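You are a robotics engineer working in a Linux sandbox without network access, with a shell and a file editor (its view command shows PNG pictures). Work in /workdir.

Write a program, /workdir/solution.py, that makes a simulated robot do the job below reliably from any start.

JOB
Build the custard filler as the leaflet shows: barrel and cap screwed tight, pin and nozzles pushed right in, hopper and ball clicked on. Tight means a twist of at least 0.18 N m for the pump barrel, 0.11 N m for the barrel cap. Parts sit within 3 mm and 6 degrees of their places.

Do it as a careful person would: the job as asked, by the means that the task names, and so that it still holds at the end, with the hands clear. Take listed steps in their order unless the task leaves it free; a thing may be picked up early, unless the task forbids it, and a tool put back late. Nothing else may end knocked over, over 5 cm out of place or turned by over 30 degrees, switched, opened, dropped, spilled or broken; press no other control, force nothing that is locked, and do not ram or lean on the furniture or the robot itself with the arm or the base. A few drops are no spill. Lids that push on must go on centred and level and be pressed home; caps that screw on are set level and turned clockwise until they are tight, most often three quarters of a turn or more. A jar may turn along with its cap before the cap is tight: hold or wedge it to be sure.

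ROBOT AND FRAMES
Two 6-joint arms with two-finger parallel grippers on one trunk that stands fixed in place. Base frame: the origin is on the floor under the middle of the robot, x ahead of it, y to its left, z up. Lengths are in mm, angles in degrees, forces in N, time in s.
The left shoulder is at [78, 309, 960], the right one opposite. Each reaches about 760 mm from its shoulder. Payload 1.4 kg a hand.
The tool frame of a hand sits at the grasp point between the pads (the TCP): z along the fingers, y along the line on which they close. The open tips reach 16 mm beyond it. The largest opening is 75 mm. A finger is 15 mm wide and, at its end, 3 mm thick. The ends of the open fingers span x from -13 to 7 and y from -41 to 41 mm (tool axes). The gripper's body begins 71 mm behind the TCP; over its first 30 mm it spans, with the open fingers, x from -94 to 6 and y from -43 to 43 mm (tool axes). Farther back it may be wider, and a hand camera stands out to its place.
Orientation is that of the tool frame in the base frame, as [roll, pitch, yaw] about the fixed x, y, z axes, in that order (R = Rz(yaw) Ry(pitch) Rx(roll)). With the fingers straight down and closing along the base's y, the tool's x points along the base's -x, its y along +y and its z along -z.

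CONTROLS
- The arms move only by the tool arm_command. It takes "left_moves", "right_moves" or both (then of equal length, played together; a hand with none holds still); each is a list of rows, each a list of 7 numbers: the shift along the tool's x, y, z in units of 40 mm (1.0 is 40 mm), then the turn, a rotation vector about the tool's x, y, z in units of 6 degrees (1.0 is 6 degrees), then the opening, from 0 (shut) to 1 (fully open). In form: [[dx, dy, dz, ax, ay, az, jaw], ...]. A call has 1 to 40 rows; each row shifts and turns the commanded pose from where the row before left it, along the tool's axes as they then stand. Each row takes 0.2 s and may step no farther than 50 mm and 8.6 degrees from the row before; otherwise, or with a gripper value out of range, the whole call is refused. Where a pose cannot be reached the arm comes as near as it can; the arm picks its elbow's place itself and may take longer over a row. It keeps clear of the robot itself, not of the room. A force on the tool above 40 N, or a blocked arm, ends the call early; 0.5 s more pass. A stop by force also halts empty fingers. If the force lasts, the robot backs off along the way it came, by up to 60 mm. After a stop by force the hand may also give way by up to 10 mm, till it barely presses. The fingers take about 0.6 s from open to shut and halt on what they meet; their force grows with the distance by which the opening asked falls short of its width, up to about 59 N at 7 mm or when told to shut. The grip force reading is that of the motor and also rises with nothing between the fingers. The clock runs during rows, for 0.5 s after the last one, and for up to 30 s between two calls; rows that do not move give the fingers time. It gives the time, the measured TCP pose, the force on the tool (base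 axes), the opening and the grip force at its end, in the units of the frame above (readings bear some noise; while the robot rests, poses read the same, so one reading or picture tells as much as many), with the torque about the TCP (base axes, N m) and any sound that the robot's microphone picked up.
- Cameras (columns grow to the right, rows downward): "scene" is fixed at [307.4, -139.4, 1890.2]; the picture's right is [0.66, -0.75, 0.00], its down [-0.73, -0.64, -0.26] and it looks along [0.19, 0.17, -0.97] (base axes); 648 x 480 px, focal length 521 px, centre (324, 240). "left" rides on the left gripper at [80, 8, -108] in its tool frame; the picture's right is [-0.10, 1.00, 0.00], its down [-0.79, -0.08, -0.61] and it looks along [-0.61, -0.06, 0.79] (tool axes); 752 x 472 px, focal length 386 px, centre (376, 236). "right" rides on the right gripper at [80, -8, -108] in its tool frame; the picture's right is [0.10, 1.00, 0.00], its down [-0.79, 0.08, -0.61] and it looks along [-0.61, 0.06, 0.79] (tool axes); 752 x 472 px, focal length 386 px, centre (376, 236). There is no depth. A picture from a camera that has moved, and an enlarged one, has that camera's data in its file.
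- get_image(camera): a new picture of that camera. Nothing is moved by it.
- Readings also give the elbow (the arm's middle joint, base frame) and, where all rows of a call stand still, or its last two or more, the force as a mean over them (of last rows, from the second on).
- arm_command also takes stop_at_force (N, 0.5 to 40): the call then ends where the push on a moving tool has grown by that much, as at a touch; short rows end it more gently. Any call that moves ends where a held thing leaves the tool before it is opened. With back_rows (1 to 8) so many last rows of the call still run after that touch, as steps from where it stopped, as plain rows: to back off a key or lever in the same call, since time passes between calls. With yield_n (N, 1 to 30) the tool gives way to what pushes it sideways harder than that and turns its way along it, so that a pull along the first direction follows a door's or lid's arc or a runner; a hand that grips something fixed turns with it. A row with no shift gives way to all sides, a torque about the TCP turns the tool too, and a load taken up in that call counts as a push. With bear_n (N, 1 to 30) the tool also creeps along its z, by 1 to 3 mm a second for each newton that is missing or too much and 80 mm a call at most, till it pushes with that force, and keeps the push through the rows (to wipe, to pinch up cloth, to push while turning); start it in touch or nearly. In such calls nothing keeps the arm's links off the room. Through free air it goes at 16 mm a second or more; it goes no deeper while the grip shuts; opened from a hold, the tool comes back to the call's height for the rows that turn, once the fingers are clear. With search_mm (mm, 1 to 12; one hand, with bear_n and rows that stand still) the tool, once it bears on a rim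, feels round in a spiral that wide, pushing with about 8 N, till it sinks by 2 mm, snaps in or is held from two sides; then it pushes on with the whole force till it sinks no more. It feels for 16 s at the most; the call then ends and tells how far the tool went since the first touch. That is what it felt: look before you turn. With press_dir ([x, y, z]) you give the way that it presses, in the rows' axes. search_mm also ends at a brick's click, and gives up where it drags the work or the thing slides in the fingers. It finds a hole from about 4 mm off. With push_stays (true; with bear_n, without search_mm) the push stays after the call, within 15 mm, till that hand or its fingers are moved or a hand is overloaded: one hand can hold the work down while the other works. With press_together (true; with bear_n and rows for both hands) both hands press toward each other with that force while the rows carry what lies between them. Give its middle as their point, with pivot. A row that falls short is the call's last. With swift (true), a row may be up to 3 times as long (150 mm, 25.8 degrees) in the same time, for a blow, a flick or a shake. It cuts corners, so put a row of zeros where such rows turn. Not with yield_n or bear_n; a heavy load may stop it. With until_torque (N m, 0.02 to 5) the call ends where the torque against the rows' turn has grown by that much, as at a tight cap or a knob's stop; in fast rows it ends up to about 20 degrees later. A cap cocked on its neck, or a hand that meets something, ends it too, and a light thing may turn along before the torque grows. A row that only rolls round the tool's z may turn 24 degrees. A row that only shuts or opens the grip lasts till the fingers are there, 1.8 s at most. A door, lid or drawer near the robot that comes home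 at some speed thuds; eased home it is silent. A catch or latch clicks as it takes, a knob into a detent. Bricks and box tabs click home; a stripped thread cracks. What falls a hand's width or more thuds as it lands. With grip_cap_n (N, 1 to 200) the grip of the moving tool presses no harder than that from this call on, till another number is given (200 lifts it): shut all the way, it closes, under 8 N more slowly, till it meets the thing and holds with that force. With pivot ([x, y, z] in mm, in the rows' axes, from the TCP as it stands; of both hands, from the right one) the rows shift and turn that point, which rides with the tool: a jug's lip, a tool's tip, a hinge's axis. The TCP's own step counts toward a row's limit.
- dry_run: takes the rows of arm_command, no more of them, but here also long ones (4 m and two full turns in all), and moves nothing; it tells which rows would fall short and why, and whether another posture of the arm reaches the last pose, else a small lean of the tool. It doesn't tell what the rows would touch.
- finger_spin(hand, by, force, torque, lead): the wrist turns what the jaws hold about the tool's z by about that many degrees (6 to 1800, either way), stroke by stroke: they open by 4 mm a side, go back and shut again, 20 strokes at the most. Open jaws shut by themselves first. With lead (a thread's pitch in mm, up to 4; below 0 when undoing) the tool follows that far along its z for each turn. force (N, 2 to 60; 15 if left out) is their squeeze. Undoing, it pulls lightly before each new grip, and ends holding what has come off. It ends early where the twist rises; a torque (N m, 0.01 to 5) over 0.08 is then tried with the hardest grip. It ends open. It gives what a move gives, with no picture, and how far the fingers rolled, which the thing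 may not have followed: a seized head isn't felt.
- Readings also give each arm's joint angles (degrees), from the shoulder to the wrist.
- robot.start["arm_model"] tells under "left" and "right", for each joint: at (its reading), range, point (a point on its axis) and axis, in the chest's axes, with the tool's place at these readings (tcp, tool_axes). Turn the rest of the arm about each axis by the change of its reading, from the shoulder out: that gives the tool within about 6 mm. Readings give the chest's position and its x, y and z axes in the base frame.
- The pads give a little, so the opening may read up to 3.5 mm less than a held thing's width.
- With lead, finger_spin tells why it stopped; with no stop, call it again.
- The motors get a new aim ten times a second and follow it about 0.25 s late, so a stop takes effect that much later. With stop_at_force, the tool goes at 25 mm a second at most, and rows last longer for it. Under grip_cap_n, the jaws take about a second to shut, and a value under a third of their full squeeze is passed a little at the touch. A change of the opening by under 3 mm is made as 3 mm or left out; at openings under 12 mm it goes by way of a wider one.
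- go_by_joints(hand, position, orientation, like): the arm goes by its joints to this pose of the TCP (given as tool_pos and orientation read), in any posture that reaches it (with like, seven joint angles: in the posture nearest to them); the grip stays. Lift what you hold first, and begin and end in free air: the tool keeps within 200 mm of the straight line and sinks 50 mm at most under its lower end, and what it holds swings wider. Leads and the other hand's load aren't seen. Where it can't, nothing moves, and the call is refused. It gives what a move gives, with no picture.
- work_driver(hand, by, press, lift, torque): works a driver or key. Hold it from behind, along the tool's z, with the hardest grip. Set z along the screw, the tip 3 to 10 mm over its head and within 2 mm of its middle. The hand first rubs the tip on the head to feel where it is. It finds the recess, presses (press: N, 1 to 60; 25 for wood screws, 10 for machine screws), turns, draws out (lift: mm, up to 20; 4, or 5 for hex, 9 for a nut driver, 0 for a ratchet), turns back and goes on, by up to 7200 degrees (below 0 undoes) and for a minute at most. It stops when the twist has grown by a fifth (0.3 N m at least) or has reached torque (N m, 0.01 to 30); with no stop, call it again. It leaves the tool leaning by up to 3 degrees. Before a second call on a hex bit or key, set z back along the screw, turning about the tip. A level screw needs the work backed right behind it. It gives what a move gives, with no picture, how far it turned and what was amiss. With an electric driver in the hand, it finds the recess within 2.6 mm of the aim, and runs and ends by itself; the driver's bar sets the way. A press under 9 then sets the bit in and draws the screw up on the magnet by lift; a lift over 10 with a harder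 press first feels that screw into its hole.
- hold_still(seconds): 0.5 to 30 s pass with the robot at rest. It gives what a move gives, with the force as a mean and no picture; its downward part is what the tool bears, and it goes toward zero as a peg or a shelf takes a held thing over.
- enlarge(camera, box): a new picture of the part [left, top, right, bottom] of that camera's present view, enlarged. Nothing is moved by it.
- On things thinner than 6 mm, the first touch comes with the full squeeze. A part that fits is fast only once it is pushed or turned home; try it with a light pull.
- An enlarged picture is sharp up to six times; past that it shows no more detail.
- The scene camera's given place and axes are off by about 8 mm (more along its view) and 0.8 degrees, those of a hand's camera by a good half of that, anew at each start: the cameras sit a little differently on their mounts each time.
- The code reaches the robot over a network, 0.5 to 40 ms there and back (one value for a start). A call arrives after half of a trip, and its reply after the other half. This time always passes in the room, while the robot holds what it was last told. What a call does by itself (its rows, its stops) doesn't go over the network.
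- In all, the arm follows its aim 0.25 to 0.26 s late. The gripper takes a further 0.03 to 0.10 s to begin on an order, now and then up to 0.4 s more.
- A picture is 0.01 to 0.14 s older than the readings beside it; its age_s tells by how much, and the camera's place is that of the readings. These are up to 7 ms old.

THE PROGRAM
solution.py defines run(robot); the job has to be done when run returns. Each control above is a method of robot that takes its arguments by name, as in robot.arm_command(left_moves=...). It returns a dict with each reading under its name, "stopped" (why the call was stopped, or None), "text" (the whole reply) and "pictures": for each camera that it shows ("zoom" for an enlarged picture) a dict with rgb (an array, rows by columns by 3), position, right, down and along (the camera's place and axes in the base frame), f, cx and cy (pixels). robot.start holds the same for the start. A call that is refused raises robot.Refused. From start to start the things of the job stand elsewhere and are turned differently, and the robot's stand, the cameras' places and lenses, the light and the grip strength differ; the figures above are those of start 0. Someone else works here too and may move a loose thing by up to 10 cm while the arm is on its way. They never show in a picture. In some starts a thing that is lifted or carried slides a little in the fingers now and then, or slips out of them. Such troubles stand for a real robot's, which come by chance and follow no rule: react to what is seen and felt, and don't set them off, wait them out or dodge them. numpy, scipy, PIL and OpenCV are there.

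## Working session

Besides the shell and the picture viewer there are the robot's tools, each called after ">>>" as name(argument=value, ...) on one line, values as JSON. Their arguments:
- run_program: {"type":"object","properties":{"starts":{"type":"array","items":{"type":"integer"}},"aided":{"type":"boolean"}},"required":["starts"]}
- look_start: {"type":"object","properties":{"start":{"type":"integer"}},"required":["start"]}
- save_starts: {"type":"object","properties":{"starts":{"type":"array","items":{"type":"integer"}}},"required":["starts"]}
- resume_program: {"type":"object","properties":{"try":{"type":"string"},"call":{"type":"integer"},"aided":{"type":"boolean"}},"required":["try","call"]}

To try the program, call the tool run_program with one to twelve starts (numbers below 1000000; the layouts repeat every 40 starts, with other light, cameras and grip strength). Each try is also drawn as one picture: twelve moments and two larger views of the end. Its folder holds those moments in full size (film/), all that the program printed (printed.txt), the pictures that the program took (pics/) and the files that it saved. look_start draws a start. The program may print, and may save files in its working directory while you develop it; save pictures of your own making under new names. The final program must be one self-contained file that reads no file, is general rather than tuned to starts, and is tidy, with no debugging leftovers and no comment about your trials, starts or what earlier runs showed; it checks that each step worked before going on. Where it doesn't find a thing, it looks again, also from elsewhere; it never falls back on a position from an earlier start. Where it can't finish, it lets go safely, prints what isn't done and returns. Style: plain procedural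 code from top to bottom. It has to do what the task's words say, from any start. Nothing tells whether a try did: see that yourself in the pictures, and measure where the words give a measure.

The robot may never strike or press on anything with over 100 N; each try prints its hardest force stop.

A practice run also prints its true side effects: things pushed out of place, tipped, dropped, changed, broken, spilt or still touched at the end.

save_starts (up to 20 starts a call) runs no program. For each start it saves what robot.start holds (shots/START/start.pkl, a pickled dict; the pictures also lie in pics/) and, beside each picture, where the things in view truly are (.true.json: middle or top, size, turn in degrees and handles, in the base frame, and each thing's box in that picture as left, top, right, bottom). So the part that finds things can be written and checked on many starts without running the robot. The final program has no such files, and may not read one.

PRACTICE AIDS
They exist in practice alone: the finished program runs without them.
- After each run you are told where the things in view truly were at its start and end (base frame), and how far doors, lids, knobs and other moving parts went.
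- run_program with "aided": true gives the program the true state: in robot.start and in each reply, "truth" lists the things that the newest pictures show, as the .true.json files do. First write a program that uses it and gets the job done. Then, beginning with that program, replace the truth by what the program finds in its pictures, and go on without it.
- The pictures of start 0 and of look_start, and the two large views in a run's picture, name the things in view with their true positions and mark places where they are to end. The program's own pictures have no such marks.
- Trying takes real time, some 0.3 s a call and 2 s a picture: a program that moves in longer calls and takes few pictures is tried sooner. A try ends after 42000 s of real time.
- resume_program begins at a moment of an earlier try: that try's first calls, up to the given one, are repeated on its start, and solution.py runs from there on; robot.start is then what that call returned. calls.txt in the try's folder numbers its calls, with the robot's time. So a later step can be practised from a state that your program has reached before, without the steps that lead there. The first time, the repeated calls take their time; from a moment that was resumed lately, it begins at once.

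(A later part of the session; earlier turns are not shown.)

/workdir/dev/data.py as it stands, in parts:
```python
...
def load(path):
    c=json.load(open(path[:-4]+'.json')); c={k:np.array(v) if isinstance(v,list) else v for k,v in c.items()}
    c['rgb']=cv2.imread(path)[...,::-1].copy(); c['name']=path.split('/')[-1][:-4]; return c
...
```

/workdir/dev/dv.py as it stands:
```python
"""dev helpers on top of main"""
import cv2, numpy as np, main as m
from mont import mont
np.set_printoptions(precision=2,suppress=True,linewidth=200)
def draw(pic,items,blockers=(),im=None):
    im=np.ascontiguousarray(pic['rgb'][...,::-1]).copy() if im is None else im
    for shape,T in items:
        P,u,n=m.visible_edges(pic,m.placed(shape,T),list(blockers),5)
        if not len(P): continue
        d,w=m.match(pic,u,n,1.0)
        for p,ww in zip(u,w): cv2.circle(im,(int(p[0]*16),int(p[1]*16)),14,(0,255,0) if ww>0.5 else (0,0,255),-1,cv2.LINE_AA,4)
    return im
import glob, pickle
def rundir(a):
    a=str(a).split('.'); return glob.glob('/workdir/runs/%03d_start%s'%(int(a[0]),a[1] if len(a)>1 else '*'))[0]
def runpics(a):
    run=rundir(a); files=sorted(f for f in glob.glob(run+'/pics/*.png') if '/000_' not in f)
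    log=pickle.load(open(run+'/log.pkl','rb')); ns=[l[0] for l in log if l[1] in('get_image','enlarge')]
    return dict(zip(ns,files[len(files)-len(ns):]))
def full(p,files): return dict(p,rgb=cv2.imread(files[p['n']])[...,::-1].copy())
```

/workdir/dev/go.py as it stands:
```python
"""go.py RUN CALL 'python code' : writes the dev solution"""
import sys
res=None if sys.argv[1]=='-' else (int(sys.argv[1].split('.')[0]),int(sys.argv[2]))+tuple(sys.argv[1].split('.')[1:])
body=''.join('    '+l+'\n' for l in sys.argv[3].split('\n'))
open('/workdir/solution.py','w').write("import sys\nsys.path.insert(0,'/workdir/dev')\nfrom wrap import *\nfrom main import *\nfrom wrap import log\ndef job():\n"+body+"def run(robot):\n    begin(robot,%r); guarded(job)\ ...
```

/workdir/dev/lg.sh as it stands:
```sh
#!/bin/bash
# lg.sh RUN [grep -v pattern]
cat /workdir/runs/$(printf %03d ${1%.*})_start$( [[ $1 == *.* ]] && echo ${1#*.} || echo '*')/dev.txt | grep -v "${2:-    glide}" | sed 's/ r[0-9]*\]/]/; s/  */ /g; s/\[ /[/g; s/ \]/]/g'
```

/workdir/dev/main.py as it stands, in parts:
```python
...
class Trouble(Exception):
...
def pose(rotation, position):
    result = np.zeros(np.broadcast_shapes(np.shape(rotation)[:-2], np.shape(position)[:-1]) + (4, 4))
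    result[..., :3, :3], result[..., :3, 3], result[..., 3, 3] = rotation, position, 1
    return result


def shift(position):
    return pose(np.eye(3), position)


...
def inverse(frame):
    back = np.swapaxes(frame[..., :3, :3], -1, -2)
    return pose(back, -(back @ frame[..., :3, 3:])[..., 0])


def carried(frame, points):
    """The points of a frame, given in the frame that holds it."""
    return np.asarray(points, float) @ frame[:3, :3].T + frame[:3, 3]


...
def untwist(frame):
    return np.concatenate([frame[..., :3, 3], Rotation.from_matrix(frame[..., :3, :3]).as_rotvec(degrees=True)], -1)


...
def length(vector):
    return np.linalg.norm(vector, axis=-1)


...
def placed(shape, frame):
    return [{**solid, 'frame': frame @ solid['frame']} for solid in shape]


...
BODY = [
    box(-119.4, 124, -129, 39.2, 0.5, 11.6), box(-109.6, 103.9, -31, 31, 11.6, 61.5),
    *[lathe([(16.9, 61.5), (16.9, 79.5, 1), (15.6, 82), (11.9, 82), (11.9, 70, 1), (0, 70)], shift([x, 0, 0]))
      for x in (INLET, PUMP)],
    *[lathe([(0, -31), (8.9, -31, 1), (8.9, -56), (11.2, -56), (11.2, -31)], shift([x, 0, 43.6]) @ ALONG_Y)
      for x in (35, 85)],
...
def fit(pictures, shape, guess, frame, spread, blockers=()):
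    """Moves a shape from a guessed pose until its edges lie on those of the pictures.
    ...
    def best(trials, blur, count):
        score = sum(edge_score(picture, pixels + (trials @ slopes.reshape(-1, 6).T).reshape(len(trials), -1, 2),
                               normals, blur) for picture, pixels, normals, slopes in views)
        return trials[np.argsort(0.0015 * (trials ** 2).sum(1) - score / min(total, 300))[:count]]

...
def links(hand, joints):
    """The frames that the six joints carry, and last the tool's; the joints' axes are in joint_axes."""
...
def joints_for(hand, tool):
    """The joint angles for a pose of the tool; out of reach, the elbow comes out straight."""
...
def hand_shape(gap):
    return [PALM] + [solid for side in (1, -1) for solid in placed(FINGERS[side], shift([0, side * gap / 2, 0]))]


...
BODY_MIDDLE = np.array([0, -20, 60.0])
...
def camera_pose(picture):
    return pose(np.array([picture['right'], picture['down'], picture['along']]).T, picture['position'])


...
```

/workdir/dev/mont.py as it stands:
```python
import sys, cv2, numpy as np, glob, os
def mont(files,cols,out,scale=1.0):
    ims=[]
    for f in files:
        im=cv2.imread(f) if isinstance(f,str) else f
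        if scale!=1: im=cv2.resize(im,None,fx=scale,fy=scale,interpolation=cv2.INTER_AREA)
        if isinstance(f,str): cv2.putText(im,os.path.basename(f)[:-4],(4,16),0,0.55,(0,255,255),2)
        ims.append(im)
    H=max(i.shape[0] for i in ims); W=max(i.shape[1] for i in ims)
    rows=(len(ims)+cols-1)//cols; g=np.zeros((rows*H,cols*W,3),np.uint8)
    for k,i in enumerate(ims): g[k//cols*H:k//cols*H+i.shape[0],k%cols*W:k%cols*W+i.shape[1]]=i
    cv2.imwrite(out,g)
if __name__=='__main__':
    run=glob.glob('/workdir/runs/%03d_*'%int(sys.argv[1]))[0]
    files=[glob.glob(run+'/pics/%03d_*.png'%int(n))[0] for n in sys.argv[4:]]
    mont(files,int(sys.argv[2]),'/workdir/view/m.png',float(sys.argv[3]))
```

```bash
cd /workdir/dev; cat > t2.py <<'EOF'
from dv import *
from main import *
import sys
from multiprocessing import Pool
def one(args):
    s,k=args
    files=runpics('24.%d'%s); data,A,W=pickle.load(open(rundir('24.%d'%s)+'/cal.pkl','rb')); d=data[k]; a=A[d['hand']]
    tool=links(d['hand'],d['joints']+a['offsets'])[-1]
    p=full(dict(n=d['n'],f=d['f'],cx=d['cx'],cy=d['cy'],pose=tool@a['mount'],hand=placed(hand_shape(d['gap']),tool)),files)
    mid=W['body']@shift(BODY_MIDDLE); best=(None,0)
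    for fr,sp in ((mid,[4,4,4,.7,.7,.7]),(mid,[10,10,10,1.5,1.5,1.5]),(p['pose'],[4,4,4,2,2,1.5]),(p['pose'],[8,8,8,3,3,2])):
        at,q=fit([p],BODY,W['body'],fr,sp)
        at,q=fit([p],BODY,at,mid,[3,3,3,.7,.7,.7]); at,q=fit([p],BODY,at,mid,[3,3,3,.7,.7,.7])
        if q>best[1]: best=at,q
    at,q=best
    return dict(d,s=s,seen=inverse(p['pose'])@at,q=q,err=untwist(inverse(mid)@at@shift(BODY_MIDDLE)),mount=a['mount'],offsets=a['offsets'],body=W['body'])
if __name__=='__main__':
    jobs=[(s,k) for s in (0,4,7) for k in range(len(pickle.load(open(rundir('24.%d'%s)+'/cal.pkl','rb'))[0]))]
    R=Pool(4).map(one,jobs); pickle.dump(R,open('cal24.pkl','wb'))
    for r in R:
        if r['s']==0: print(r['s'],r['hand'][0],r['n'],r['read'].round(),'%.2f'%r['q'],r['err'].round(1))
EOF
nproc; time python3 t2.py
```

```text
2
0 l 65 [ 11.  14. 102.  37.  61.  -5.] 0.58 [ 1.   1.2  0.4  0.2 -0.6 -0.4]
0 l 68 [23. 21. 84. 51. 79. 19.] 0.64 [ 0.6 -0.   1.3 -0.2 -0.4 -0.1]
0 l 71 [26. 38. 55. 71. 84. 16.] 0.63 [-0.2 -0.9  1.2 -0.2 -0.5 -0.2]
0 l 74 [ 24.  44.  47.  75.  80. -19.] 0.65 [-0.4 -1.3  0.9 -0.4 -0.3  0.1]
0 l 77 [ 17.  36.  58.  71.  73. -70.] 0.61 [ 0.3 -2.2  1.2 -0.6 -0.4 -0.2]
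0 l 80 [ 15.  23.  87.  47.  70. -98.] 0.61 [ 0.2 -1.5  1.8 -0.2 -0.2 -0. ]
0 l 83 [  -4.   35.   72.   66.   48. -110.] 0.64 [ 3.  -3.5  0.4 -0.6  0.2 -0.3]
0 l 86 [ -3.  24.  91.  56.  45. -36.] 0.54 [ 3.2  0.3  0.6 -0.7  0.   0.1]
0 l 89 [ 34.  20.  89.  44.  99. -46.] 0.64 [-0.3  1.   1.3 -0.3 -0.4  0. ]
0 l 92 [ 31.   2. 120.  19.  96. -49.] 0.56 [ 1.1  3.6 -0.7  0.7 -0.7 -0.6]
0 l 95 [ 19. -10. 134.  13.  77. -23.] 0.56 [ 1.3  3.1  0.6  0.1 -0.2 -0.2]
0 l 98 [ 31.   6. 111.  27.  93.   6.] 0.63 [ 0.2  2.   1.7  0.8 -0.4 -0. ]
0 l 101 [ 53.  12. 106.  36. 128.   4.] 0.64 [-0.3  3.1  1.4 -0.2 -0.   0.4]
0 l 104 [ 45.  25.  78.  59. 116.  -6.] 0.61 [-2.3  0.9  2.3 -0.2 -0.1 -0.2]
0 l 107 [ 46.  45.  52.  72. 120.  19.] 0.65 [-2.1  0.8  2.5 -0.5 -0.  -0.1]
0 l 110 [31. 31. 70. 57. 94. 52.] 0.64 [-1.5  1.   2.3 -0.2 -0.   0.2]
0 l 113 [ 49.  37.  65.  63. 123.  75.] 0.64 [-2.9  1.7  2.8  0.2  0.2  0.5]
0 l 116 [ 40.  53.  35.  80. 112.  89.] 0.64 [-4.9  0.8  2.  -0.1  0.4  0.2]
0 l 119 [ 62.  24.  92.  45. 136. 102.] 0.61 [-2.6  1.9  4.1  0.3  0.2  0.8]
0 l 122 [ 53.  11. 105.  36. 123.  59.] 0.63 [-2.2  2.   4.3  0.3  0.1  0.2]
0 l 125 [ 29.   0. 123.  13.  87.  47.] 0.62 [-0.5  3.1  1.3  0.7 -0.1 -0.2]
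0 l 128 [  9.   4. 118.  23.  66. -78.] 0.58 [ 0.8  0.1 -0.4 -0.6  0.1 -0.1]
0 r 132 [ 10.  30.  79.  54.  46. -14.] 0.68 [-0.5 -1.1  0.1 -0.1 -0.   0. ]
0 r 135 [  5.  40.  62.  70.  45. -53.] 0.62 [-0.3 -1.5 -0.1 -0.3 -0.1  0.1]
0 r 138 [ 10.  31.  80.  47.  50. -88.] 0.65 [-2.9 -1.3  1.5 -0.2  0.4 -0.1]
0 r 141 [ 15.   9. 113.  18.  59. -76.] 0.60 [-2.  -0.3  2.2 -0.2  0.2 -0. ]
0 r 144 [ 15.   7. 112.  24.  57. -19.] 0.62 [-0.3  1.   1.2  0.1  0.1 -0.3]
0 r 147 [ 38.  -9. 134.   5.  94. -22.] 0.65 [-0.7  1.8  1.9  0.3  0.1 -0.3]
0 r 150 [ 44.  11. 106.  24. 102. -21.] 0.65 [ 0.2  1.3  1.7 -0.   0.  -0.3]
0 r 153 [34. 28. 77. 44. 85. -0.] 0.66 [ 0.8  0.4  1.1 -0.3 -0.2 -0.4]
0 r 156 [36. 28. 69. 56. 86. 45.] 0.67 [ 0.   0.2  1.2 -0.6  0.  -0.2]
0 r 159 [31. 48. 37. 74. 79. 23.] 0.67 [ 0.3 -0.2  0.8 -0.6 -0.1  0.1]
0 r 162 [ 46.  50.  40.  72. 106.  -8.] 0.66 [ 0.5  0.5  1.  -0.5 -0.1 -0.2]
0 r 165 [ 57.  42.  60.  62. 125.  37.] 0.68 [ 1.8  0.6  2.7  0.1  0.1 -0.7]
0 r 168 [ 58.  56.  34.  77. 127.  74.] 0.66 [ 2.2 -0.4  1.5 -0.7 -0.  -0.5]
0 r 171 [ 51.  37.  63.  56. 113.  87.] 0.65 [ 2.3  1.2  2.4 -0.4 -0.  -0.5]
0 r 174 [ 53.  14. 105.  21. 116.  81.] 0.63 [ 0.7  1.7  2.1 -0.8  0.1 -0.2]
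0 r 177 [ 48.   3. 116.  19. 105.  44.] 0.67 [ 1.1  1.6  2.5  0.1 -0.  -0.4]
0 r 180 [ 60.  19.  95.  39. 125.  26.] 0.66 [ 0.6  1.3  1.4 -0.2  0.  -0.3]
0 r 183 [ 25.   3. 119.  14.  69.  35.] 0.66 [-0.6  2.4  1.   0.4  0.2 -0.1]
0 r 186 [ 35.  33.  67.  52.  87. -47.] 0.67 [ 0.6 -0.7  1.5 -0.2 -0.   0.1]
0 r 189 [ 31.  48.  35.  78.  81. -57.] 0.61 [ 0.6 -0.2  1.2 -0.1 -0.1  0. ]
0 r 192 [ 19.  51.  40.  73.  59. -93.] 0.69 [-0.3 -0.6  1.  -0.1  0.1 -0.1]
0 r 195 [ 20.  54.  37.  74.  56. -15.] 0.68 [-0.3 -0.5  1.9 -0.3 -0.1 -0.1]
real	2m19.062s
user	4m27.035s
sys	0m5.172s
```

```bash
cd /workdir/dev; cat > t3.py <<'EOF'
from dv import *
from main import *
L=pickle.load(open(rundir(23)+'/log.pkl','rb'))
for n,name,k,r in L[:12]:
    print(n,name,len(k.get('right_moves',[])),r.get('time'),r.get('right_tool_pos'),r.get('right_orientation'),r.get('right_joint angles'),r.get('right_force'))
print(L[5][3]['text'])
w,a=pickle.load(open(rundir(21)+'/state_226.pkl','rb'))
print(w['board'],w['body'],a['right']['mount'],a['right']['offsets'],a['left']['offsets'])
d,a,w=pickle.load(open(rundir('24.0')+'/cal.pkl','rb'))
print(w['board'],a['right']['mount'],a['right']['offsets'],a['left']['offsets'])
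EOF
python3 t3.py
```

```text
227 arm_command 0 288.2 [276.9, -375.4, 1036.9] [179.5, 12.3, 159.4] [-19.5, -9.4, 0.0, 99.3, 77.8, 89.8, 1.1] [0.8, -0.8, 0.1]
228 arm_command 0 289.8 [276.9, -375.4, 1036.9] [179.5, 12.3, 159.4] [-19.5, -9.4, 0.0, 99.3, 77.8, 89.8, 1.1] [0.3, -0.8, 0.3]
229 arm_command 1 290.8 [276.8, -375.8, 1036.9] [179.5, 12.3, 159.2] [-19.6, -9.4, 0.0, 99.3, 77.8, 89.7, 1.1] [-0.2, 0.5, -0.7]
230 arm_command 0 296.6 [276.8, -375.8, 1037.0] [179.5, 12.4, 159.2] [-19.7, -9.4, 0.0, 99.3, 77.8, 89.7, 1.1] [-0.2, 0.6, 0.1]
231 arm_command 29 303.1 [564.8, -29.7, 920.1] [-174.6, 55.3, -79.8] [17.3, 67.9, 0.0, 21.8, 71.5, 36.7, -70.6] [-4.2, -1.8, -0.4]
232 get_image 0 None None None None None
233 enlarge 0 None None None None None
234 arm_command 4 305.0 [548.2, -30.5, 884.6] [175.5, 51.2, -89.7] [18.5, 64.6, 0.0, 34.4, 65.9, 40.3, -66.9] [7.1, -0.6, -0.2]
235 get_image 0 None None None None None
236 enlarge 0 None None None None None
237 arm_command 5 307.1 [562.9, -26.6, 892.6] [-177.9, 51.9, -84.2] [18.5, 66.1, 0.0, 30.3, 65.0, 40.6, -67.7] [-4.0, -1.5, 1.0]
238 arm_command 3 309.6 [558.8, -26.4, 887.9] [179.7, 51.6, -85.9] [18.6, 67.2, 0.0, 28.9, 66.8, 40.5, -67.7] [-8.2, -3.0, 0.3]
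taken
[[ -0.03   1.     0.   553.79]
 [ -1.    -0.03   0.    33.59]
 [  0.     0.     1.   748.11]
 [  0.     0.     0.     1.  ]] [[ -0.01   1.     0.01 555.68]
 [ -1.    -0.01  -0.    38.59]
 [ -0.    -0.01   1.   753.1 ]
 [  0.     0.     0.     1.  ]] [[   0.1    -0.79   -0.61   81.15]
 [   1.      0.08    0.06   -5.95]
 [  -0.     -0.61    0.79 -105.87]
 [   0.      0.      0.      1.  ]] [-1.05  0.31  0.11  2.44  0.5  -1.24] [-0.41  0.39 -0.42  0.65 -1.98 -0.35]
[[ -0.03   1.     0.   552.9 ]
 [ -1.    -0.03   0.    34.59]
 [  0.     0.     1.   747.76]
 [  0.     0.     0.     1.  ]] [[   0.1    -0.79   -0.61   81.3 ]
 [   1.      0.08    0.06   -5.75]
 [  -0.     -0.61    0.79 -105.81]
 [   0.      0.      0.      1.  ]] [-0.92  0.4   0.06  2.49  0.51 -1.34] [-0.11  0.36 -0.39  0.76 -1.67  0.12]
```

```bash
cd /workdir/dev; cat > t3.py <<'EOF'
from dv import *
from main import *
import json
def chk(run):
    L=pickle.load(open(rundir(run)+'/log.pkl','rb')); files=runpics(run); last=None; M={}
    for n,name,k,r in L:
        if 'left_tool_pos' in r: last=r
        if name=='get_image' and k['camera']!='scene' and last:
            h=k['camera']; j=json.load(open(files[n][:-4]+'.json'))
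            T=pose(Rotation.from_euler('xyz',last[h+'_orientation'],degrees=True).as_matrix(),last[h+'_tool_pos'])
            mt=inverse(T)@camera_pose(j)
            M.setdefault(h,[]).append((n,mt,last[h+'_joint angles']))
    for h in M:
        ref=M[h][int(np.argmin([sum(length(untwist(inverse(a[1])@b[1])) for b in M[h]) for a in M[h]]))][1]
        for n,mt,j in M[h]:
            e=untwist(mt@inverse(ref))
            if length(e)>0.45 or run==23: print(run,h,n,e.round(1),j, mt[:3,3].round(1))
for r in (23,21,'24.0'): chk(r)
EOF
python3 t3.py
```

```text
23 right 232 [-1.  -0.   0.1  0.  -0.1 -0.2] [17.3, 67.9, 0.0, 21.8, 71.5, 36.7, -70.6] [  78.3   -8.8 -107.9]
23 right 235 [-0.6  0.1 -0.2  0.1  0.  -0.1] [18.5, 64.6, 0.0, 34.4, 65.9, 40.3, -66.9] [  78.5   -8.5 -108.3]
23 right 243 [ 0. -0.  0. -0.  0. -0.] [18.3, 65.6, 0.0, 29.8, 62.8, 39.7, -67.9] [  79.1   -8.6 -108.1]
23 right 251 [0.4 0.1 0.3 0.  0.  0. ] [19.2, 58.9, 0.0, 46.1, 53.3, 42.1, -66.9] [  79.5   -8.4 -107.8]
21 left 97 [-0.6  0.1  0.7 -0.1 -0.   0. ] [-11.1, 22.5, 0.0, 128.6, -7.9, 114.5, 28.0] [  79.7    8.6 -107.5]
21 left 100 [-0.7  0.1  0.3 -0.1 -0.   0. ] [-11.6, 23.2, 0.0, 130.2, -10.6, 114.7, 26.8] [  79.5    8.7 -107.8]
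21 left 106 [ 0.4 -0.1 -0.2  0.   0.   0. ] [40.4, 39.0, 0.0, 78.5, 23.2, 103.9, 16.6] [  80.6    8.6 -108.4]
21 left 111 [ 0.6 -0.   0.   0.1  0.1  0. ] [38.2, 51.7, 0.0, 62.2, 26.6, 103.2, 15.1] [  80.7    8.7 -108.2]
21 left 115 [ 0.9 -0.   0.2 -0.1  0.2 -0. ] [38.6, 52.3, 0.0, 61.8, 26.7, 103.6, 15.2] [  80.8    8.4 -108.2]
21 left 122 [ 0.6 -0.2 -0.5 -0.   0.1 -0.1] [38.6, 52.6, 0.0, 64.0, 23.9, 103.4, 15.1] [  80.7    8.4 -108.7]
21 left 127 [ 0.3 -0.3 -0.3  0.   0.  -0. ] [38.8, 52.4, 0.0, 57.4, 31.3, 102.3, 14.6] [  80.4    8.4 -108.4]
21 left 133 [ 0.2 -0.   0.4 -0.1 -0.   0. ] [14.9, 18.0, 0.0, 127.8, 5.2, 101.3, 16.4] [  80.4    8.5 -107.7]
21 left 165 [ 0.3 -0.8 -0.5  0.1  0.  -0.1] [-13.0, 21.3, 0.0, 130.0, 5.5, 46.2, -59.2] [  80.5    7.9 -108.6]
21 left 168 [ 0.5 -1.  -0.3  0.1 -0.  -0.1] [-12.7, 23.1, 0.0, 130.6, 2.6, 46.4, -58.8] [  80.8    7.8 -108.4]
21 left 223 [-0.2 -0.   0.4  0.   0.1  0. ] [42.9, 47.7, 0.0, 68.7, 21.6, 129.0, 32.3] [  79.9    8.7 -107.8]
24.0 left 8 [ 0.6 -0.2  0.3  0.1  0.1 -0. ] [30.5, 23.2, 0.0, 65.5, 76.7, 90.4, 1.3] [  80.9    8.4 -107.9]
24.0 left 20 [ 0.1 -1.3 -0.1  0.2  0.   0.1] [6.9, 9.5, 0.0, 106.2, 39.8, 64.5, -61.7] [  80.4    7.7 -108.3]
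24.0 left 24 [0.5 0.  0.2 0.1 0.1 0.1] [6.8, 25.4, 0.0, 72.6, 71.3, 92.1, 2.0] [  80.8    8.7 -108.1]
24.0 left 28 [-0.8  0.   0.3 -0.1 -0.   0.1] [-4.3, 20.4, 0.0, 92.6, 47.7, 98.9, 21.1] [  79.6    8.5 -107.9]
24.0 left 65 [ 0.3 -0.4 -0.2  0.  -0.  -0. ] [11.2, 14.4, 0.0, 102.3, 37.1, 60.6, -4.5] [  80.8    8.1 -108.3]
24.0 left 74 [-0.  -0.6 -0.1  0.1  0.1  0.1] [23.7, 44.2, 0.0, 47.4, 74.8, 80.2, -19.0] [  80.3    8.2 -108.3]
24.0 left 77 [ 0.4 -1.5  0.1  0.2 -0.1  0. ] [16.5, 36.4, 0.0, 58.4, 71.1, 73.2, -70.3] [  81.     7.3 -108. ]
24.0 left 80 [ 0.  -1.9 -0.4  0.2 -0.1 -0. ] [14.7, 23.0, 0.0, 86.6, 46.8, 69.6, -97.8] [  80.6    6.9 -108.4]
24.0 left 83 [-0.2 -1.4 -0.3  0.2 -0.1 -0. ] [-3.8, 35.5, 0.0, 71.6, 65.5, 47.7, -109.7] [  80.3    7.3 -108.3]
24.0 left 86 [ 0.2 -0.6 -0.5  0.   0.  -0.1] [-2.8, 23.8, 0.0, 90.9, 56.5, 44.9, -36.0] [  80.6    7.8 -108.7]
24.0 left 89 [ 0.  -1.4 -0.2  0.2 -0.   0.1] [33.6, 19.6, 0.0, 89.0, 44.2, 98.9, -45.8] [  80.5    7.6 -108.3]
24.0 left 92 [ 0.4 -1.2 -0.3  0.2 -0.   0. ] [31.2, 1.7, 0.0, 119.6, 19.1, 96.1, -48.6] [  80.9    7.6 -108.4]
24.0 left 95 [ 0.2 -0.6 -0.3  0.1  0.1  0. ] [18.9, -10.2, 0.0, 133.8, 12.8, 77.4, -22.9] [  80.4    8.2 -108.5]
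24.0 left 98 [ 0.4 -0.4  0.1  0.  -0.   0. ] [31.2, 6.2, 0.0, 111.5, 26.5, 92.7, 5.6] [  80.9    8.1 -108. ]
24.0 left 101 [ 0.4 -0.7  0.2  0.2 -0.   0.1] [53.4, 12.4, 0.0, 106.3, 36.3, 127.6, 4.1] [  80.8    8.2 -108. ]
24.0 left 104 [ 0.3 -0.8  0.1  0.2  0.   0.1] [45.0, 25.0, 0.0, 78.0, 59.2, 115.7, -6.2] [  80.7    8.1 -108.1]
24.0 left 107 [ 0.2 -0.3  0.5  0.1  0.   0.1] [46.0, 44.6, 0.0, 52.2, 72.2, 119.6, 18.8] [  80.6    8.5 -107.7]
24.0 left 110 [-0.4  0.4  0.3  0.  -0.   0.1] [31.3, 31.3, 0.0, 70.4, 56.7, 93.5, 52.4] [  80.1    9.  -107.8]
24.0 left 113 [-0.4  0.3  0.1 -0.   0.   0.1] [48.9, 37.3, 0.0, 65.3, 62.6, 122.7, 75.5] [  79.9    8.8 -108.1]
24.0 left 116 [-0.9  0.4  0.3 -0.  -0.1  0.1] [40.0, 53.1, 0.0, 35.1, 80.0, 112.1, 89.1] [  79.6    8.9 -107.8]
24.0 left 119 [-0.9  0.1  0.1  0.   0.   0.1] [62.0, 23.8, 0.0, 92.4, 45.1, 135.8, 101.6] [  79.5    8.7 -108.1]
24.0 left 125 [-0.6  0.2 -0.   0.   0.1  0. ] [28.6, 0.4, 0.0, 123.0, 13.5, 87.2, 47.1] [  79.7    8.8 -108.3]
24.0 left 128 [-0.  -1.4 -0.5  0.2 -0.   0. ] [9.5, 3.8, 0.0, 118.0, 22.7, 65.5, -78.0] [  80.4    7.5 -108.7]
24.0 right 37 [-0.1  0.2 -0.4 -0.  -0.  -0.1] [36.4, 39.3, 0.0, 49.3, 77.1, 90.3, 0.7] [  79.1   -7.9 -108.1]
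24.0 right 41 [-0.5 -0.1 -0.  -0.  -0.  -0.1] [29.8, -27.1, 0.0, 144.0, 15.8, 85.2, -22.8] [  78.7   -8.2 -107.8]
24.0 right 49 [-0.   0.6  0.2  0.1 -0.  -0. ] [57.5, 21.2, 0.0, 89.4, 42.7, 115.9, 62.4] [  79.2   -7.3 -107.6]
24.0 right 53 [-0.4  0.7 -0.2  0.   0.  -0.1] [14.7, 25.2, 0.0, 71.0, 71.2, 89.5, 2.5] [  78.8   -7.3 -108. ]
24.0 right 57 [ 0.3  1.  -0.5  0.1  0.  -0.1] [4.3, 13.5, 0.0, 100.9, 44.0, 97.0, 22.9] [  79.4   -7.1 -108.3]
24.0 right 61 [ 0.1  0.5  0.1  0.   0.  -0.1] [-7.1, 13.8, 0.0, 99.9, 45.5, 80.4, -24.5] [  79.2   -7.5 -107.7]
24.0 right 132 [-0.4  0.3 -0.2  0.  -0.   0. ] [9.7, 30.3, 0.0, 78.5, 53.7, 45.6, -13.9] [  78.8   -7.6 -108. ]
24.0 right 138 [ 0.  -0.8 -0.2  0.  -0.1  0. ] [10.4, 30.5, 0.0, 80.4, 47.2, 49.8, -88.0] [  79.5   -8.7 -107.8]
24.0 right 141 [ 0.3 -0.5 -0.2 -0.1 -0.1 -0. ] [14.6, 9.3, 0.0, 113.0, 18.5, 59.2, -76.3] [  79.7   -8.7 -107.7]
24.0 right 147 [-0.4 -0.4 -0.  -0.  -0.1  0. ] [38.1, -9.2, 0.0, 134.1, 5.3, 93.7, -21.9] [  79.    -8.4 -107.7]
24.0 right 156 [ 0.4  0.8 -0.1 -0.   0.  -0.1] [35.7, 27.9, 0.0, 68.8, 55.8, 85.7, 45.3] [  79.4   -7.3 -108. ]
24.0 right 159 [-0.1  0.6 -0.4  0.  -0.  -0. ] [31.0, 48.4, 0.0, 37.3, 73.7, 79.0, 23.2] [  79.1   -7.3 -108.1]
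24.0 right 165 [-0.3  0.5 -0.1 -0.1  0.  -0.1] [57.4, 41.6, 0.0, 59.5, 61.9, 125.0, 37.3] [  78.9   -7.7 -107.9]
24.0 right 168 [-0.   0.7 -0.1  0.1  0.1 -0.1] [58.0, 55.7, 0.0, 33.9, 77.5, 127.1, 73.7] [  79.    -7.2 -108. ]
24.0 right 171 [ 0.3  0.8  0.3  0.1 -0.  -0.1] [50.7, 36.5, 0.0, 63.4, 55.9, 113.5, 87.2] [  79.5   -7.1 -107.5]
24.0 right 174 [ 0.2  0.5 -0.   0.1 -0.  -0. ] [53.4, 14.4, 0.0, 105.1, 20.9, 115.6, 81.1] [  79.4   -7.4 -107.7]
24.0 right 177 [-0.1  0.5  0.2  0.1 -0.  -0. ] [48.5, 3.1, 0.0, 115.6, 18.6, 104.8, 43.7] [  79.1   -7.4 -107.6]
24.0 right 183 [ 0.1  0.5 -0.1  0.1  0.   0. ] [25.2, 2.6, 0.0, 119.0, 13.8, 68.9, 35.2] [  79.2   -7.3 -107.9]
24.0 right 186 [-0.2 -0.4 -0.4 -0.1 -0.2 -0.1] [35.3, 33.3, 0.0, 67.1, 52.4, 86.9, -47.1] [  79.2   -8.6 -108. ]
24.0 right 189 [-0.1 -0.4 -0.5 -0.  -0.2  0. ] [30.7, 47.9, 0.0, 35.1, 77.5, 80.8, -57.2] [  79.4   -8.4 -108. ]
24.0 right 192 [ 0.1 -0.7 -0.8  0.  -0.2 -0. ] [18.9, 50.8, 0.0, 40.2, 73.2, 59.0, -92.6] [  79.6   -8.7 -108.3]
```

```bash
cd /workdir/dev; cat > t1.py <<'EOF'
from dv import *
from main import *
files=runpics(23); F=pickle.load(open(rundir(23)+'/fits.pkl','rb'))
w,a=pickle.load(open(rundir(21)+'/state_226.pkl','rb')); ims=[]
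for n in (232,235,243):
    pics,name,shape,guess,frame,spread,bl,at,q=[f for f in F if f[0][0]['n']==n][0]
    p=full(pics[0],files); mid=w['board']@shift(BODY_MIDDLE)
    print(n,carried(inverse(w['board']),p['pose'][:3,3]),p['f'])
    ims.append(draw(p,[(shape,w['board'])],[])[::-1,::-1].copy()); best=(None,0)
    for fr,sp in ((mid,[4,4,4,.7,.7,.7]),(mid,[10,10,10,1.5,1.5,1.5]),(p['pose'],[4,4,4,2,2,1.5]),(p['pose'],[8,8,8,3,3,2])):
        at,q=fit([p],BODY,w['board'],fr,sp)
        at,q=fit([p],BODY,at,mid,[3,3,3,.7,.7,.7]); print(round(q,2),untwist(inverse(mid)@at@shift(BODY_MIDDLE)))
        if q>best[1]: best=at,q
    ims.append(draw(p,[(shape,best[0])],[])[::-1,::-1].copy())
mont(ims[:4],2,'/workdir/view/m.png',0.9)
EOF
python3 t1.py
```

```text
232 [209.23  33.49 161.52] 386.2
0.38 [-11.14   9.06   4.82  -0.76   0.29   0.64]
0.62 [-6.13 16.01 19.07  2.46  1.02  0.4 ]
0.63 [-6.45 15.97 18.99  2.45  1.05  0.3 ]
0.62 [-6.2  15.98 19.01  2.45  1.02  0.39]
235 [210.7   11.88 135.77] 386.2
0.26 [  1.39 -11.31  -2.15  -0.75  -1.78  -0.85]
0.41 [ -1.44 -19.7    1.79  -5.2    0.51   1.81]
0.29 [  0.35 -12.67   0.41  -1.66   0.16   0.02]
0.27 [ 1.98 12.38  2.83 -5.69 -0.77 -1.59]
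243 [200.75  36.71 149.57] 386.2
0.35 [ 0.59  7.3   6.32 -0.55 -2.81  1.85]
0.55 [-6.15 15.54 21.9   3.59  1.22  0.17]
0.2 [-2.   -1.64 -0.66  5.53  0.74  0.74]
0.55 [-7.16 15.47 21.82  3.59  1.18  0.07]
```

View /workdir/view/m.png

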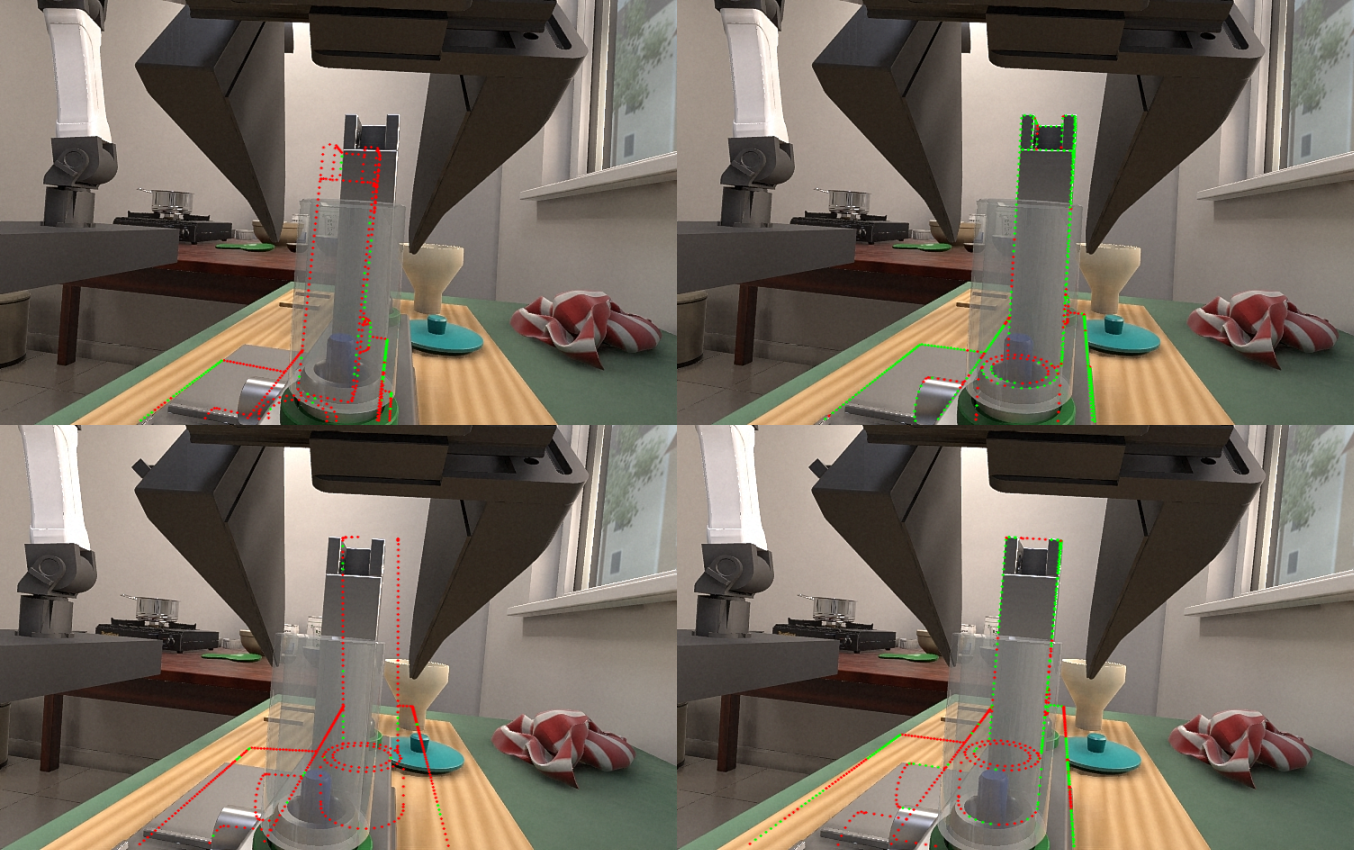

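```bash
cd /workdir/dev; cat > t1.py <<'EOF'
from dv import *
from main import *
files=runpics(23); F=pickle.load(open(rundir(23)+'/fits.pkl','rb'))
w,a=pickle.load(open(rundir(21)+'/state_226.pkl','rb')); ims=[]
L={l[0]:l for l in pickle.load(open(rundir(23)+'/log.pkl','rb'))}
for n in (232,243):
    pics,name,shape,guess,frame,spread,bl,at,q=[f for f in F if f[0][0]['n']==n][0]
    p=full(pics[0],files); mid=w['board']@shift(BODY_MIDDLE)
    at,q=fit([p],BODY,w['board'],mid,[10,10,10,1.5,1.5,1.5]); at,q=fit([p],BODY,at,mid,[3,3,3,.7,.7,.7])
    r=L[n-1][3]; read=np.delete(r['right_joint angles'],2)
    true=w['board']@inverse(at)@p['pose']@inverse(a['right']['mount'])
    T=pose(Rotation.from_euler('xyz',r['right_orientation'],degrees=True).as_matrix(),r['right_tool_pos'])
    print(q,'read',read,'used',joints_for('right',p['pose']@inverse(a['right']['mount']))-read,'true',joints_for('right',true)-read)
    print('fk err',untwist(inverse(links('right',read)[-1])@T))
EOF
python3 t1.py
```

```text
0.6246225524842864 read [ 17.3  67.9  21.8  71.5  36.7 -70.6] used [-1.26  0.38 -0.04  2.48  0.72 -1.25] true [-1.25 -5.86 15.94 -5.04  1.04 -0.69]
fk err [ 0.44 -0.39 -0.31  0.12  0.08 -0.04]
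0.5495684563559148 read [ 18.3  65.6  29.8  62.8  39.7 -67.9] used [-0.91  0.28  0.03  2.5   0.65 -1.26] true [-0.99 -0.39  5.62  1.27  0.66 -1.11]
fk err [-0.25 -0.12 -0.61  0.06 -0.03 -0.08]
```

```bash
cd /workdir/dev; python3 go.py 21 226 "
let_go('left')
world['fitted']['barrel']=shift(SEATS['barrel'])
world['body']=world['board']
hand='right'; a=arms[hand]; mid=world['board']@shift(BODY_MIDDLE)
def see():
    p=snap(hand); best=(None,0); quiet[0]=1
    for fr,sp in ((mid,[4,4,4,.7,.7,.7]),(mid,[10,10,10,1.5,1.5,1.5]),(p['pose'],[8,8,8,3,3,2])):
        at,q=fit([p],BODY,world['board'],fr,sp); at,q=fit([p],BODY,at,mid,[3,3,3,.7,.7,.7])
        if q>best[1]: best=at,q
    at,q=best
    true=world['board']@inverse(at)@p['pose']@inverse(a['mount'])
    log(a['read'].round(),round(q,2),untwist(inverse(mid)@at@shift(BODY_MIDDLE)).round(1),(joints_for(hand,true)-a['read']).round(1),a['force'])
A=np.array([10,30,79,54,46,-14.]); B=np.array([17.3,67.9,21.8,71.5,36.7,-70.6])
travel(hand,links(hand,A)[-1]); see()
for s in (0.3,0.5,0.6,0.7,0.8,0.9,1,0.8,0.6,0.3,0):
    follow(hand,np.linspace(a['joints']+a['offsets'],A+s*(B-A),6)[1:]); see()
"
```

```text
(no output)
```

>>> resume_program(try="021_start0", call=226)

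```text
start 0: the program ran to its end; ended at 325 s after 27 calls; force stops 0; side effects: none; picture: runs/025_start0/film.png
truly, at the start (base frame, mm): filler body middle [510.0, 40.0, 855.0], turned -91.0 degrees; valve cone middle [428.0, 288.0, 764.0], turned -91.0 degrees; seal ring middle [429.0, 448.0, 763.0], turned -91.0 degrees; valve cone middle [427.0, 228.0, 764.0], turned -91.0 degrees; seal ring middle [428.0, 363.0, 763.0], turned -91.0 degrees; return spring middle [558.0, -153.0, 767.0], turned -91.0 degrees; piston middle [517.0, 258.0, 788.0], turned -91.0 degrees; dose collar middle [558.0, -223.0, 759.0], turned -91.0 degrees; pump handle middle [642.0, -334.0, 776.0], turned -91.0 degrees; pivot pin middle [460.0, -307.0, 772.0], turned -91.0 degrees; drip catcher middle [643.0, -184.0, 761.0], turned -91.0 degrees; filling nozzle middle [458.0, -162.0, 772.0], turned -91.0 degrees; filling nozzle middle [458.0, -232.0, 772.0], turned -91.0 degrees; hopper top middle [628.0, 276.0, 767.0], turned -91.0 degrees; pump barrel middle [519.0, 438.0, 789.0], turned -91.0 degrees; barrel cap middle [518.0, 348.0, 761.0], turned -91.0 degrees
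truly, at the end (base frame, mm): filler body middle [510.0, 40.0, 855.0], turned -91.0 degrees; valve cone middle [554.0, -28.0, 834.0], turned -27.0 degrees; seal ring middle [554.0, -28.0, 818.0], turned -153.0 degrees; valve cone middle [556.0, 122.0, 834.0], turned -97.0 degrees; seal ring middle [556.0, 122.0, 818.0], turned -163.0 degrees; return spring middle [558.0, -153.0, 767.0], turned -91.0 degrees; piston middle [517.0, 258.0, 788.0], turned -91.0 degrees; pump handle middle [642.0, -334.0, 776.0], turned -91.0 degrees; drip catcher middle [643.0, -184.0, 761.0], turned -91.0 degrees; filling nozzle middle [458.0, -162.0, 772.0], turned -91.0 degrees; filling nozzle middle [458.0, -232.0, 772.0], turned -91.0 degrees; hopper top middle [628.0, 276.0, 767.0], turned -91.0 degrees; pump barrel middle [555.0, -28.0, 865.0], turned -101.0 degrees; barrel cap middle [518.0, 348.0, 761.0], turned -91.0 degrees; custard hopper middle [629.0, 426.0, 806.0], turned -91.0 degrees; filler board middle [535.0, 37.0, 756.0], turned -91.0 degrees
```

```bash
cd /workdir/dev; ./lg.sh 25
```

```text
[231 300s] [11. 29. 79. 51. 46. -13.] 0.62 [-0.2 -1.1 0.2 -0.2 -0.2 0.] [-1.3 0.3 0.5 2. 0.5 -1.4] [-4.6 0.1 -0.9]
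[233 302s] [13. 40. 61. 57. 43. -30.] 0.6 [-0.9 -1.2 0.7 -0.2 -0. 0.2] [-1.3 0. 0.8 1.8 0.7 -1.1] [-3.1 -1.3 -0.3]
[235 304s] [15. 48. 49. 61. 41. -41.] 0.62 [-0.3 -0.8 1.3 -0.2 0.1 0.3] [-1.2 -0.3 1.4 1.3 0.9 -0.8] [-4.2 -0.7 -1.4]
[237 306s] [16. 52. 43. 63. 40. -47.] 0.6 [-0.6 -0.7 1.9 -0.1 0. -0.1] [-1.3 0.6 -0. 2.5 0.6 -1.6] [-3.6 -1.1 -0.1]
[239 309s] [16. 56. 38. 65. 39. -53.] 0.66 [-0.4 -0.1 2.5 -0. 0.1 0.2] [-1.2 -0.3 1.8 1.2 0.8 -1.] [-4.8 -0.7 -1.5]
[241 311s] [17. 60. 32. 66. 38. -58.] 0.68 [-0. 1.1 3.2 -0. 0.1 -0.4] [-1.2 0.4 0.6 2.3 0.7 -1.7] [-1.9 -0.8 0.1]
[243 313s] [18. 65. 27. 68. 37. -64.] 0.61 [-1.3 3.5 4.4 0. 0.2 -0.4] [-1.2 -1.3 4.1 0.7 0.8 -1.8] [5.3 0.6 0.4]
[245 316s] [18. 68. 21. 70. 36. -70.] 0.59 [-4.2 7.9 6. -0.1 -0.3 -0.1] [-1.5 -7.4 16.7 -6.2 0.3 -1.7] [-6.1 -1.6 -1.]
[247 318s] [17. 60. 33. 66. 38. -58.] 0.64 [3. -9.8 -8.8 -2.3 0.2 0.1] [-0.4 -0.4 -0.9 1.7 1.4 -0.9] [7.4 2.1 0.8]
[249 320s] [15. 53. 44. 62. 40. -47.] 0.58 [-1. -0.9 3.9 -0.2 0.2 0.2] [-0.9 -0.2 1.7 1.1 0.7 -1.1] [2.6 -0.1 0.2]
[251 323s] [13. 41. 63. 56. 43. -30.] 0.6 [-1.2 -1.2 2.5 -0.1 0.1 0.2] [-0.9 0.1 0.9 1.7 0.6 -1.1] [3.8 1.6 1.9]
[253 325s] [11. 29. 79. 51. 45. -13.] 0.63 [-1.2 -1.2 2.1 -0.2 0. 0.] [-1. 0.4 0.4 2. 0.4 -1.5] [2.2 0.3 1.3]
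```

```bash
cd /workdir/dev; python3 go.py 21 226 "
let_go('left')
world['fitted']['barrel']=shift(SEATS['barrel'])
world['body']=world['board']
hand='right'; a=arms[hand]; mid=world['board']@shift(BODY_MIDDLE)
def see(tag):
    p=snap(hand); best=(None,0); quiet[0]=1
    for fr,sp in ((mid,[4,4,4,.7,.7,.7]),(mid,[10,10,10,1.5,1.5,1.5]),(p['pose'],[8,8,8,3,3,2])):
        at,q=fit([p],BODY,world['board'],fr,sp); at,q=fit([p],BODY,at,mid,[3,3,3,.7,.7,.7])
        if q>best[1]: best=at,q
    at,q=best
    log(tag,a['read'].round(1),round(q,2),untwist(inverse(mid)@at@shift(BODY_MIDDLE)).round(1),p.get('age_s'),a['force'])
A=np.array([10,30,79,54,46,-14.]); B=np.array([17.3,67.9,21.8,71.5,36.7,-70.6])
travel(hand,links(hand,A)[-1])
for s in (0.9,1,0.8):
    follow(hand,np.linspace(a['joints']+a['offsets'],A+s*(B-A),6)[1:]); see('first'); see('second')
    for k in range(2):
        note(m.robot.hold_still(seconds=0.5)); see('held')
"
```

```text
(no output)
```

>>> resume_program(try="021_start0", call=226)

```text
start 0: the program ran to its end; ended at 318 s after 25 calls; force stops 0; side effects: none; picture: runs/026_start0/film.png
truly, at the start (base frame, mm): filler body middle [510.0, 40.0, 855.0], turned -91.0 degrees; valve cone middle [428.0, 288.0, 764.0], turned -91.0 degrees; seal ring middle [429.0, 448.0, 763.0], turned -91.0 degrees; valve cone middle [427.0, 228.0, 764.0], turned -91.0 degrees; seal ring middle [428.0, 363.0, 763.0], turned -91.0 degrees; return spring middle [558.0, -153.0, 767.0], turned -91.0 degrees; piston middle [517.0, 258.0, 788.0], turned -91.0 degrees; dose collar middle [558.0, -223.0, 759.0], turned -91.0 degrees; pump handle middle [642.0, -334.0, 776.0], turned -91.0 degrees; pivot pin middle [460.0, -307.0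, 772.0], turned -91.0 degrees; drip catcher middle [643.0, -184.0, 761.0], turned -91.0 degrees; filling nozzle middle [458.0, -162.0, 772.0], turned -91.0 degrees; filling nozzle middle [458.0, -232.0, 772.0], turned -91.0 degrees; hopper top middle [628.0, 276.0, 767.0], turned -91.0 degrees; pump barrel middle [519.0, 438.0, 789.0], turned -91.0 degrees; barrel cap middle [518.0, 348.0, 761.0], turned -91.0 degrees
truly, at the end (base frame, mm): filler body middle [510.0, 40.0, 855.0], turned -91.0 degrees; valve cone middle [554.0, -28.0, 834.0], turned -27.0 degrees; seal ring middle [554.0, -28.0, 818.0], turned -153.0 degrees; valve cone middle [556.0, 122.0, 834.0], turned -97.0 degrees; seal ring middle [556.0, 122.0, 818.0], turned -163.0 degrees; return spring middle [558.0, -153.0, 767.0], turned -91.0 degrees; piston middle [517.0, 258.0, 788.0], turned -91.0 degrees; pump handle middle [642.0, -334.0, 776.0], turned -91.0 degrees; pivot pin middle [460.0, -307.0, 772.0], turned -91.0 degrees; drip catcher middle [643.0, -184.0, 761.0], turned -91.0 degrees; filling nozzle middle [458.0, -162.0, 772.0], turned -91.0 degrees; hopper top middle [628.0, 276.0, 767.0], turned -91.0 degrees; pump barrel middle [555.0, -28.0, 865.0], turned -101.0 degrees; barrel cap middle [518.0, 348.0, 761.0], turned -91.0 degrees; ball grip middle [557.0, -298.0, 767.0], turned -91.0 degrees; custard hopper middle [629.0, 426.0, 806.0], turned -91.0 degrees
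```

```bash
cd /workdir/dev; ./lg.sh 26; cat ../runs/026_start0/pics/*right.json | tail -1 | head -c 600
```

```text
[232 302s] first [17.7 63. 28.4 67. 37. -63.9] 0.64 [-3.5 9.4 13.2 1.7 0.7 0.] 0.091 [-5.8 -0.7 -0.8]
[233 302s] second [17.7 63. 28.4 67. 37. -63.9] 0.62 [-1.9 2.6 2.3 -0.1 -0.1 -0.1] 0.11 [-5.8 -0.7 -0.8]
[235 304s] held [17.7 63.1 27.9 67.3 37. -63.9] 0.61 [-1.9 2.9 3.9 0. 0. -0.1] 0.091 [-4.87 -1.09 -1.04]
[237 306s] held [17.8 63.1 27.9 67.3 37. -63.9] 0.62 [-2.2 2.8 4. -0. -0.1 0.1] 0.084 [-4.6 -1.24 -0.77]
[239 308s] first [18.6 67.4 22.9 68.9 36.2 -69.2] 0.56 [-3.8 6.7 5.8 -0. -0.3 -0.3] 0.113 [-3.2 -1.6 0.]
[240 308s] second [18.6 67.4 22.9 68.9 36.2 -69.2] 0.58 [-3. 6.9 5.4 -0. 0. -0.1] 0.108 [-3.2 -1.6 0.]
[242 311s] held [18.6 67.4 22.9 68.9 36.2 -69.2] 0.57 [-3.1 6.9 5.8 -0.1 -0.1 -0.3] 0.095 [-1.53 -0.79 -0.26]
[244 312s] held [18.6 67.4 22.8 68.9 36.2 -69.2] 0.57 [-3.6 6.8 6. -0. -0.3 -0.3] 0.112 [-1.49 -0.65 -0.46]
[246 315s] first [16.8 59.9 32.5 65.4 38.3 -58.2] 0.59 [3.3 -8.7 -7.9 -2.2 0.1 0.] 0.091 [1.6 0.7 0.2]
[247 315s] second [16.8 59.9 32.5 65.4 38.3 -58.2] 0.64 [-1.4 1.7 5.2 0.1 0.2 -0.2] 0.09 [1.6 0.7 0.2]
[249 317s] held [16.8 59.8 32.9 65.4 38.3 -58.2] 0.63 [-1.1 0.9 4.3 -0.1 0.2 -0.3] 0.084 [4.58 0.89 0.83]
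[251 318s] held [16.8 59.8 32.9 65.4 38.3 -58.2] 0.62 [-1.2 0.9 4.4 -0.1 0.2 -0.2] 0.101 [4.48 1.32 1.27]
{"position": [573.8, -158.9, 931.0], "right": [-0.9918, -0.0958, -0.0853], "down": [-0.0787, -0.0712, 0.9943], "along": [-0.1013, 0.9928, 0.0631], "f": 386.2, "cx": 376.0, "cy": 236.0, "age_s": 0.091}{"position": [573.6, -158.9, 931.5], "right": [-0.9919, -0.0953, -0.084], "down": [-0.0774, -0.0709, 0.9944], "along": [-0.1007, 0.9929, 0.0629], "f": 386.2, "cx": 376.0, "cy": 236.0, "age_s": 0.11}{"position": [573.7, -158.8, 931.5], "right": [-0.9918, -0.0955, -0.0844], "down": [-0.0778, -0.0711, 0.9944], "along": [-0.101, 0.9929, 0.063], "f": 386.2, "cx": 376.0, "cy": 236.0, "age_s": 0.091}{"po
```

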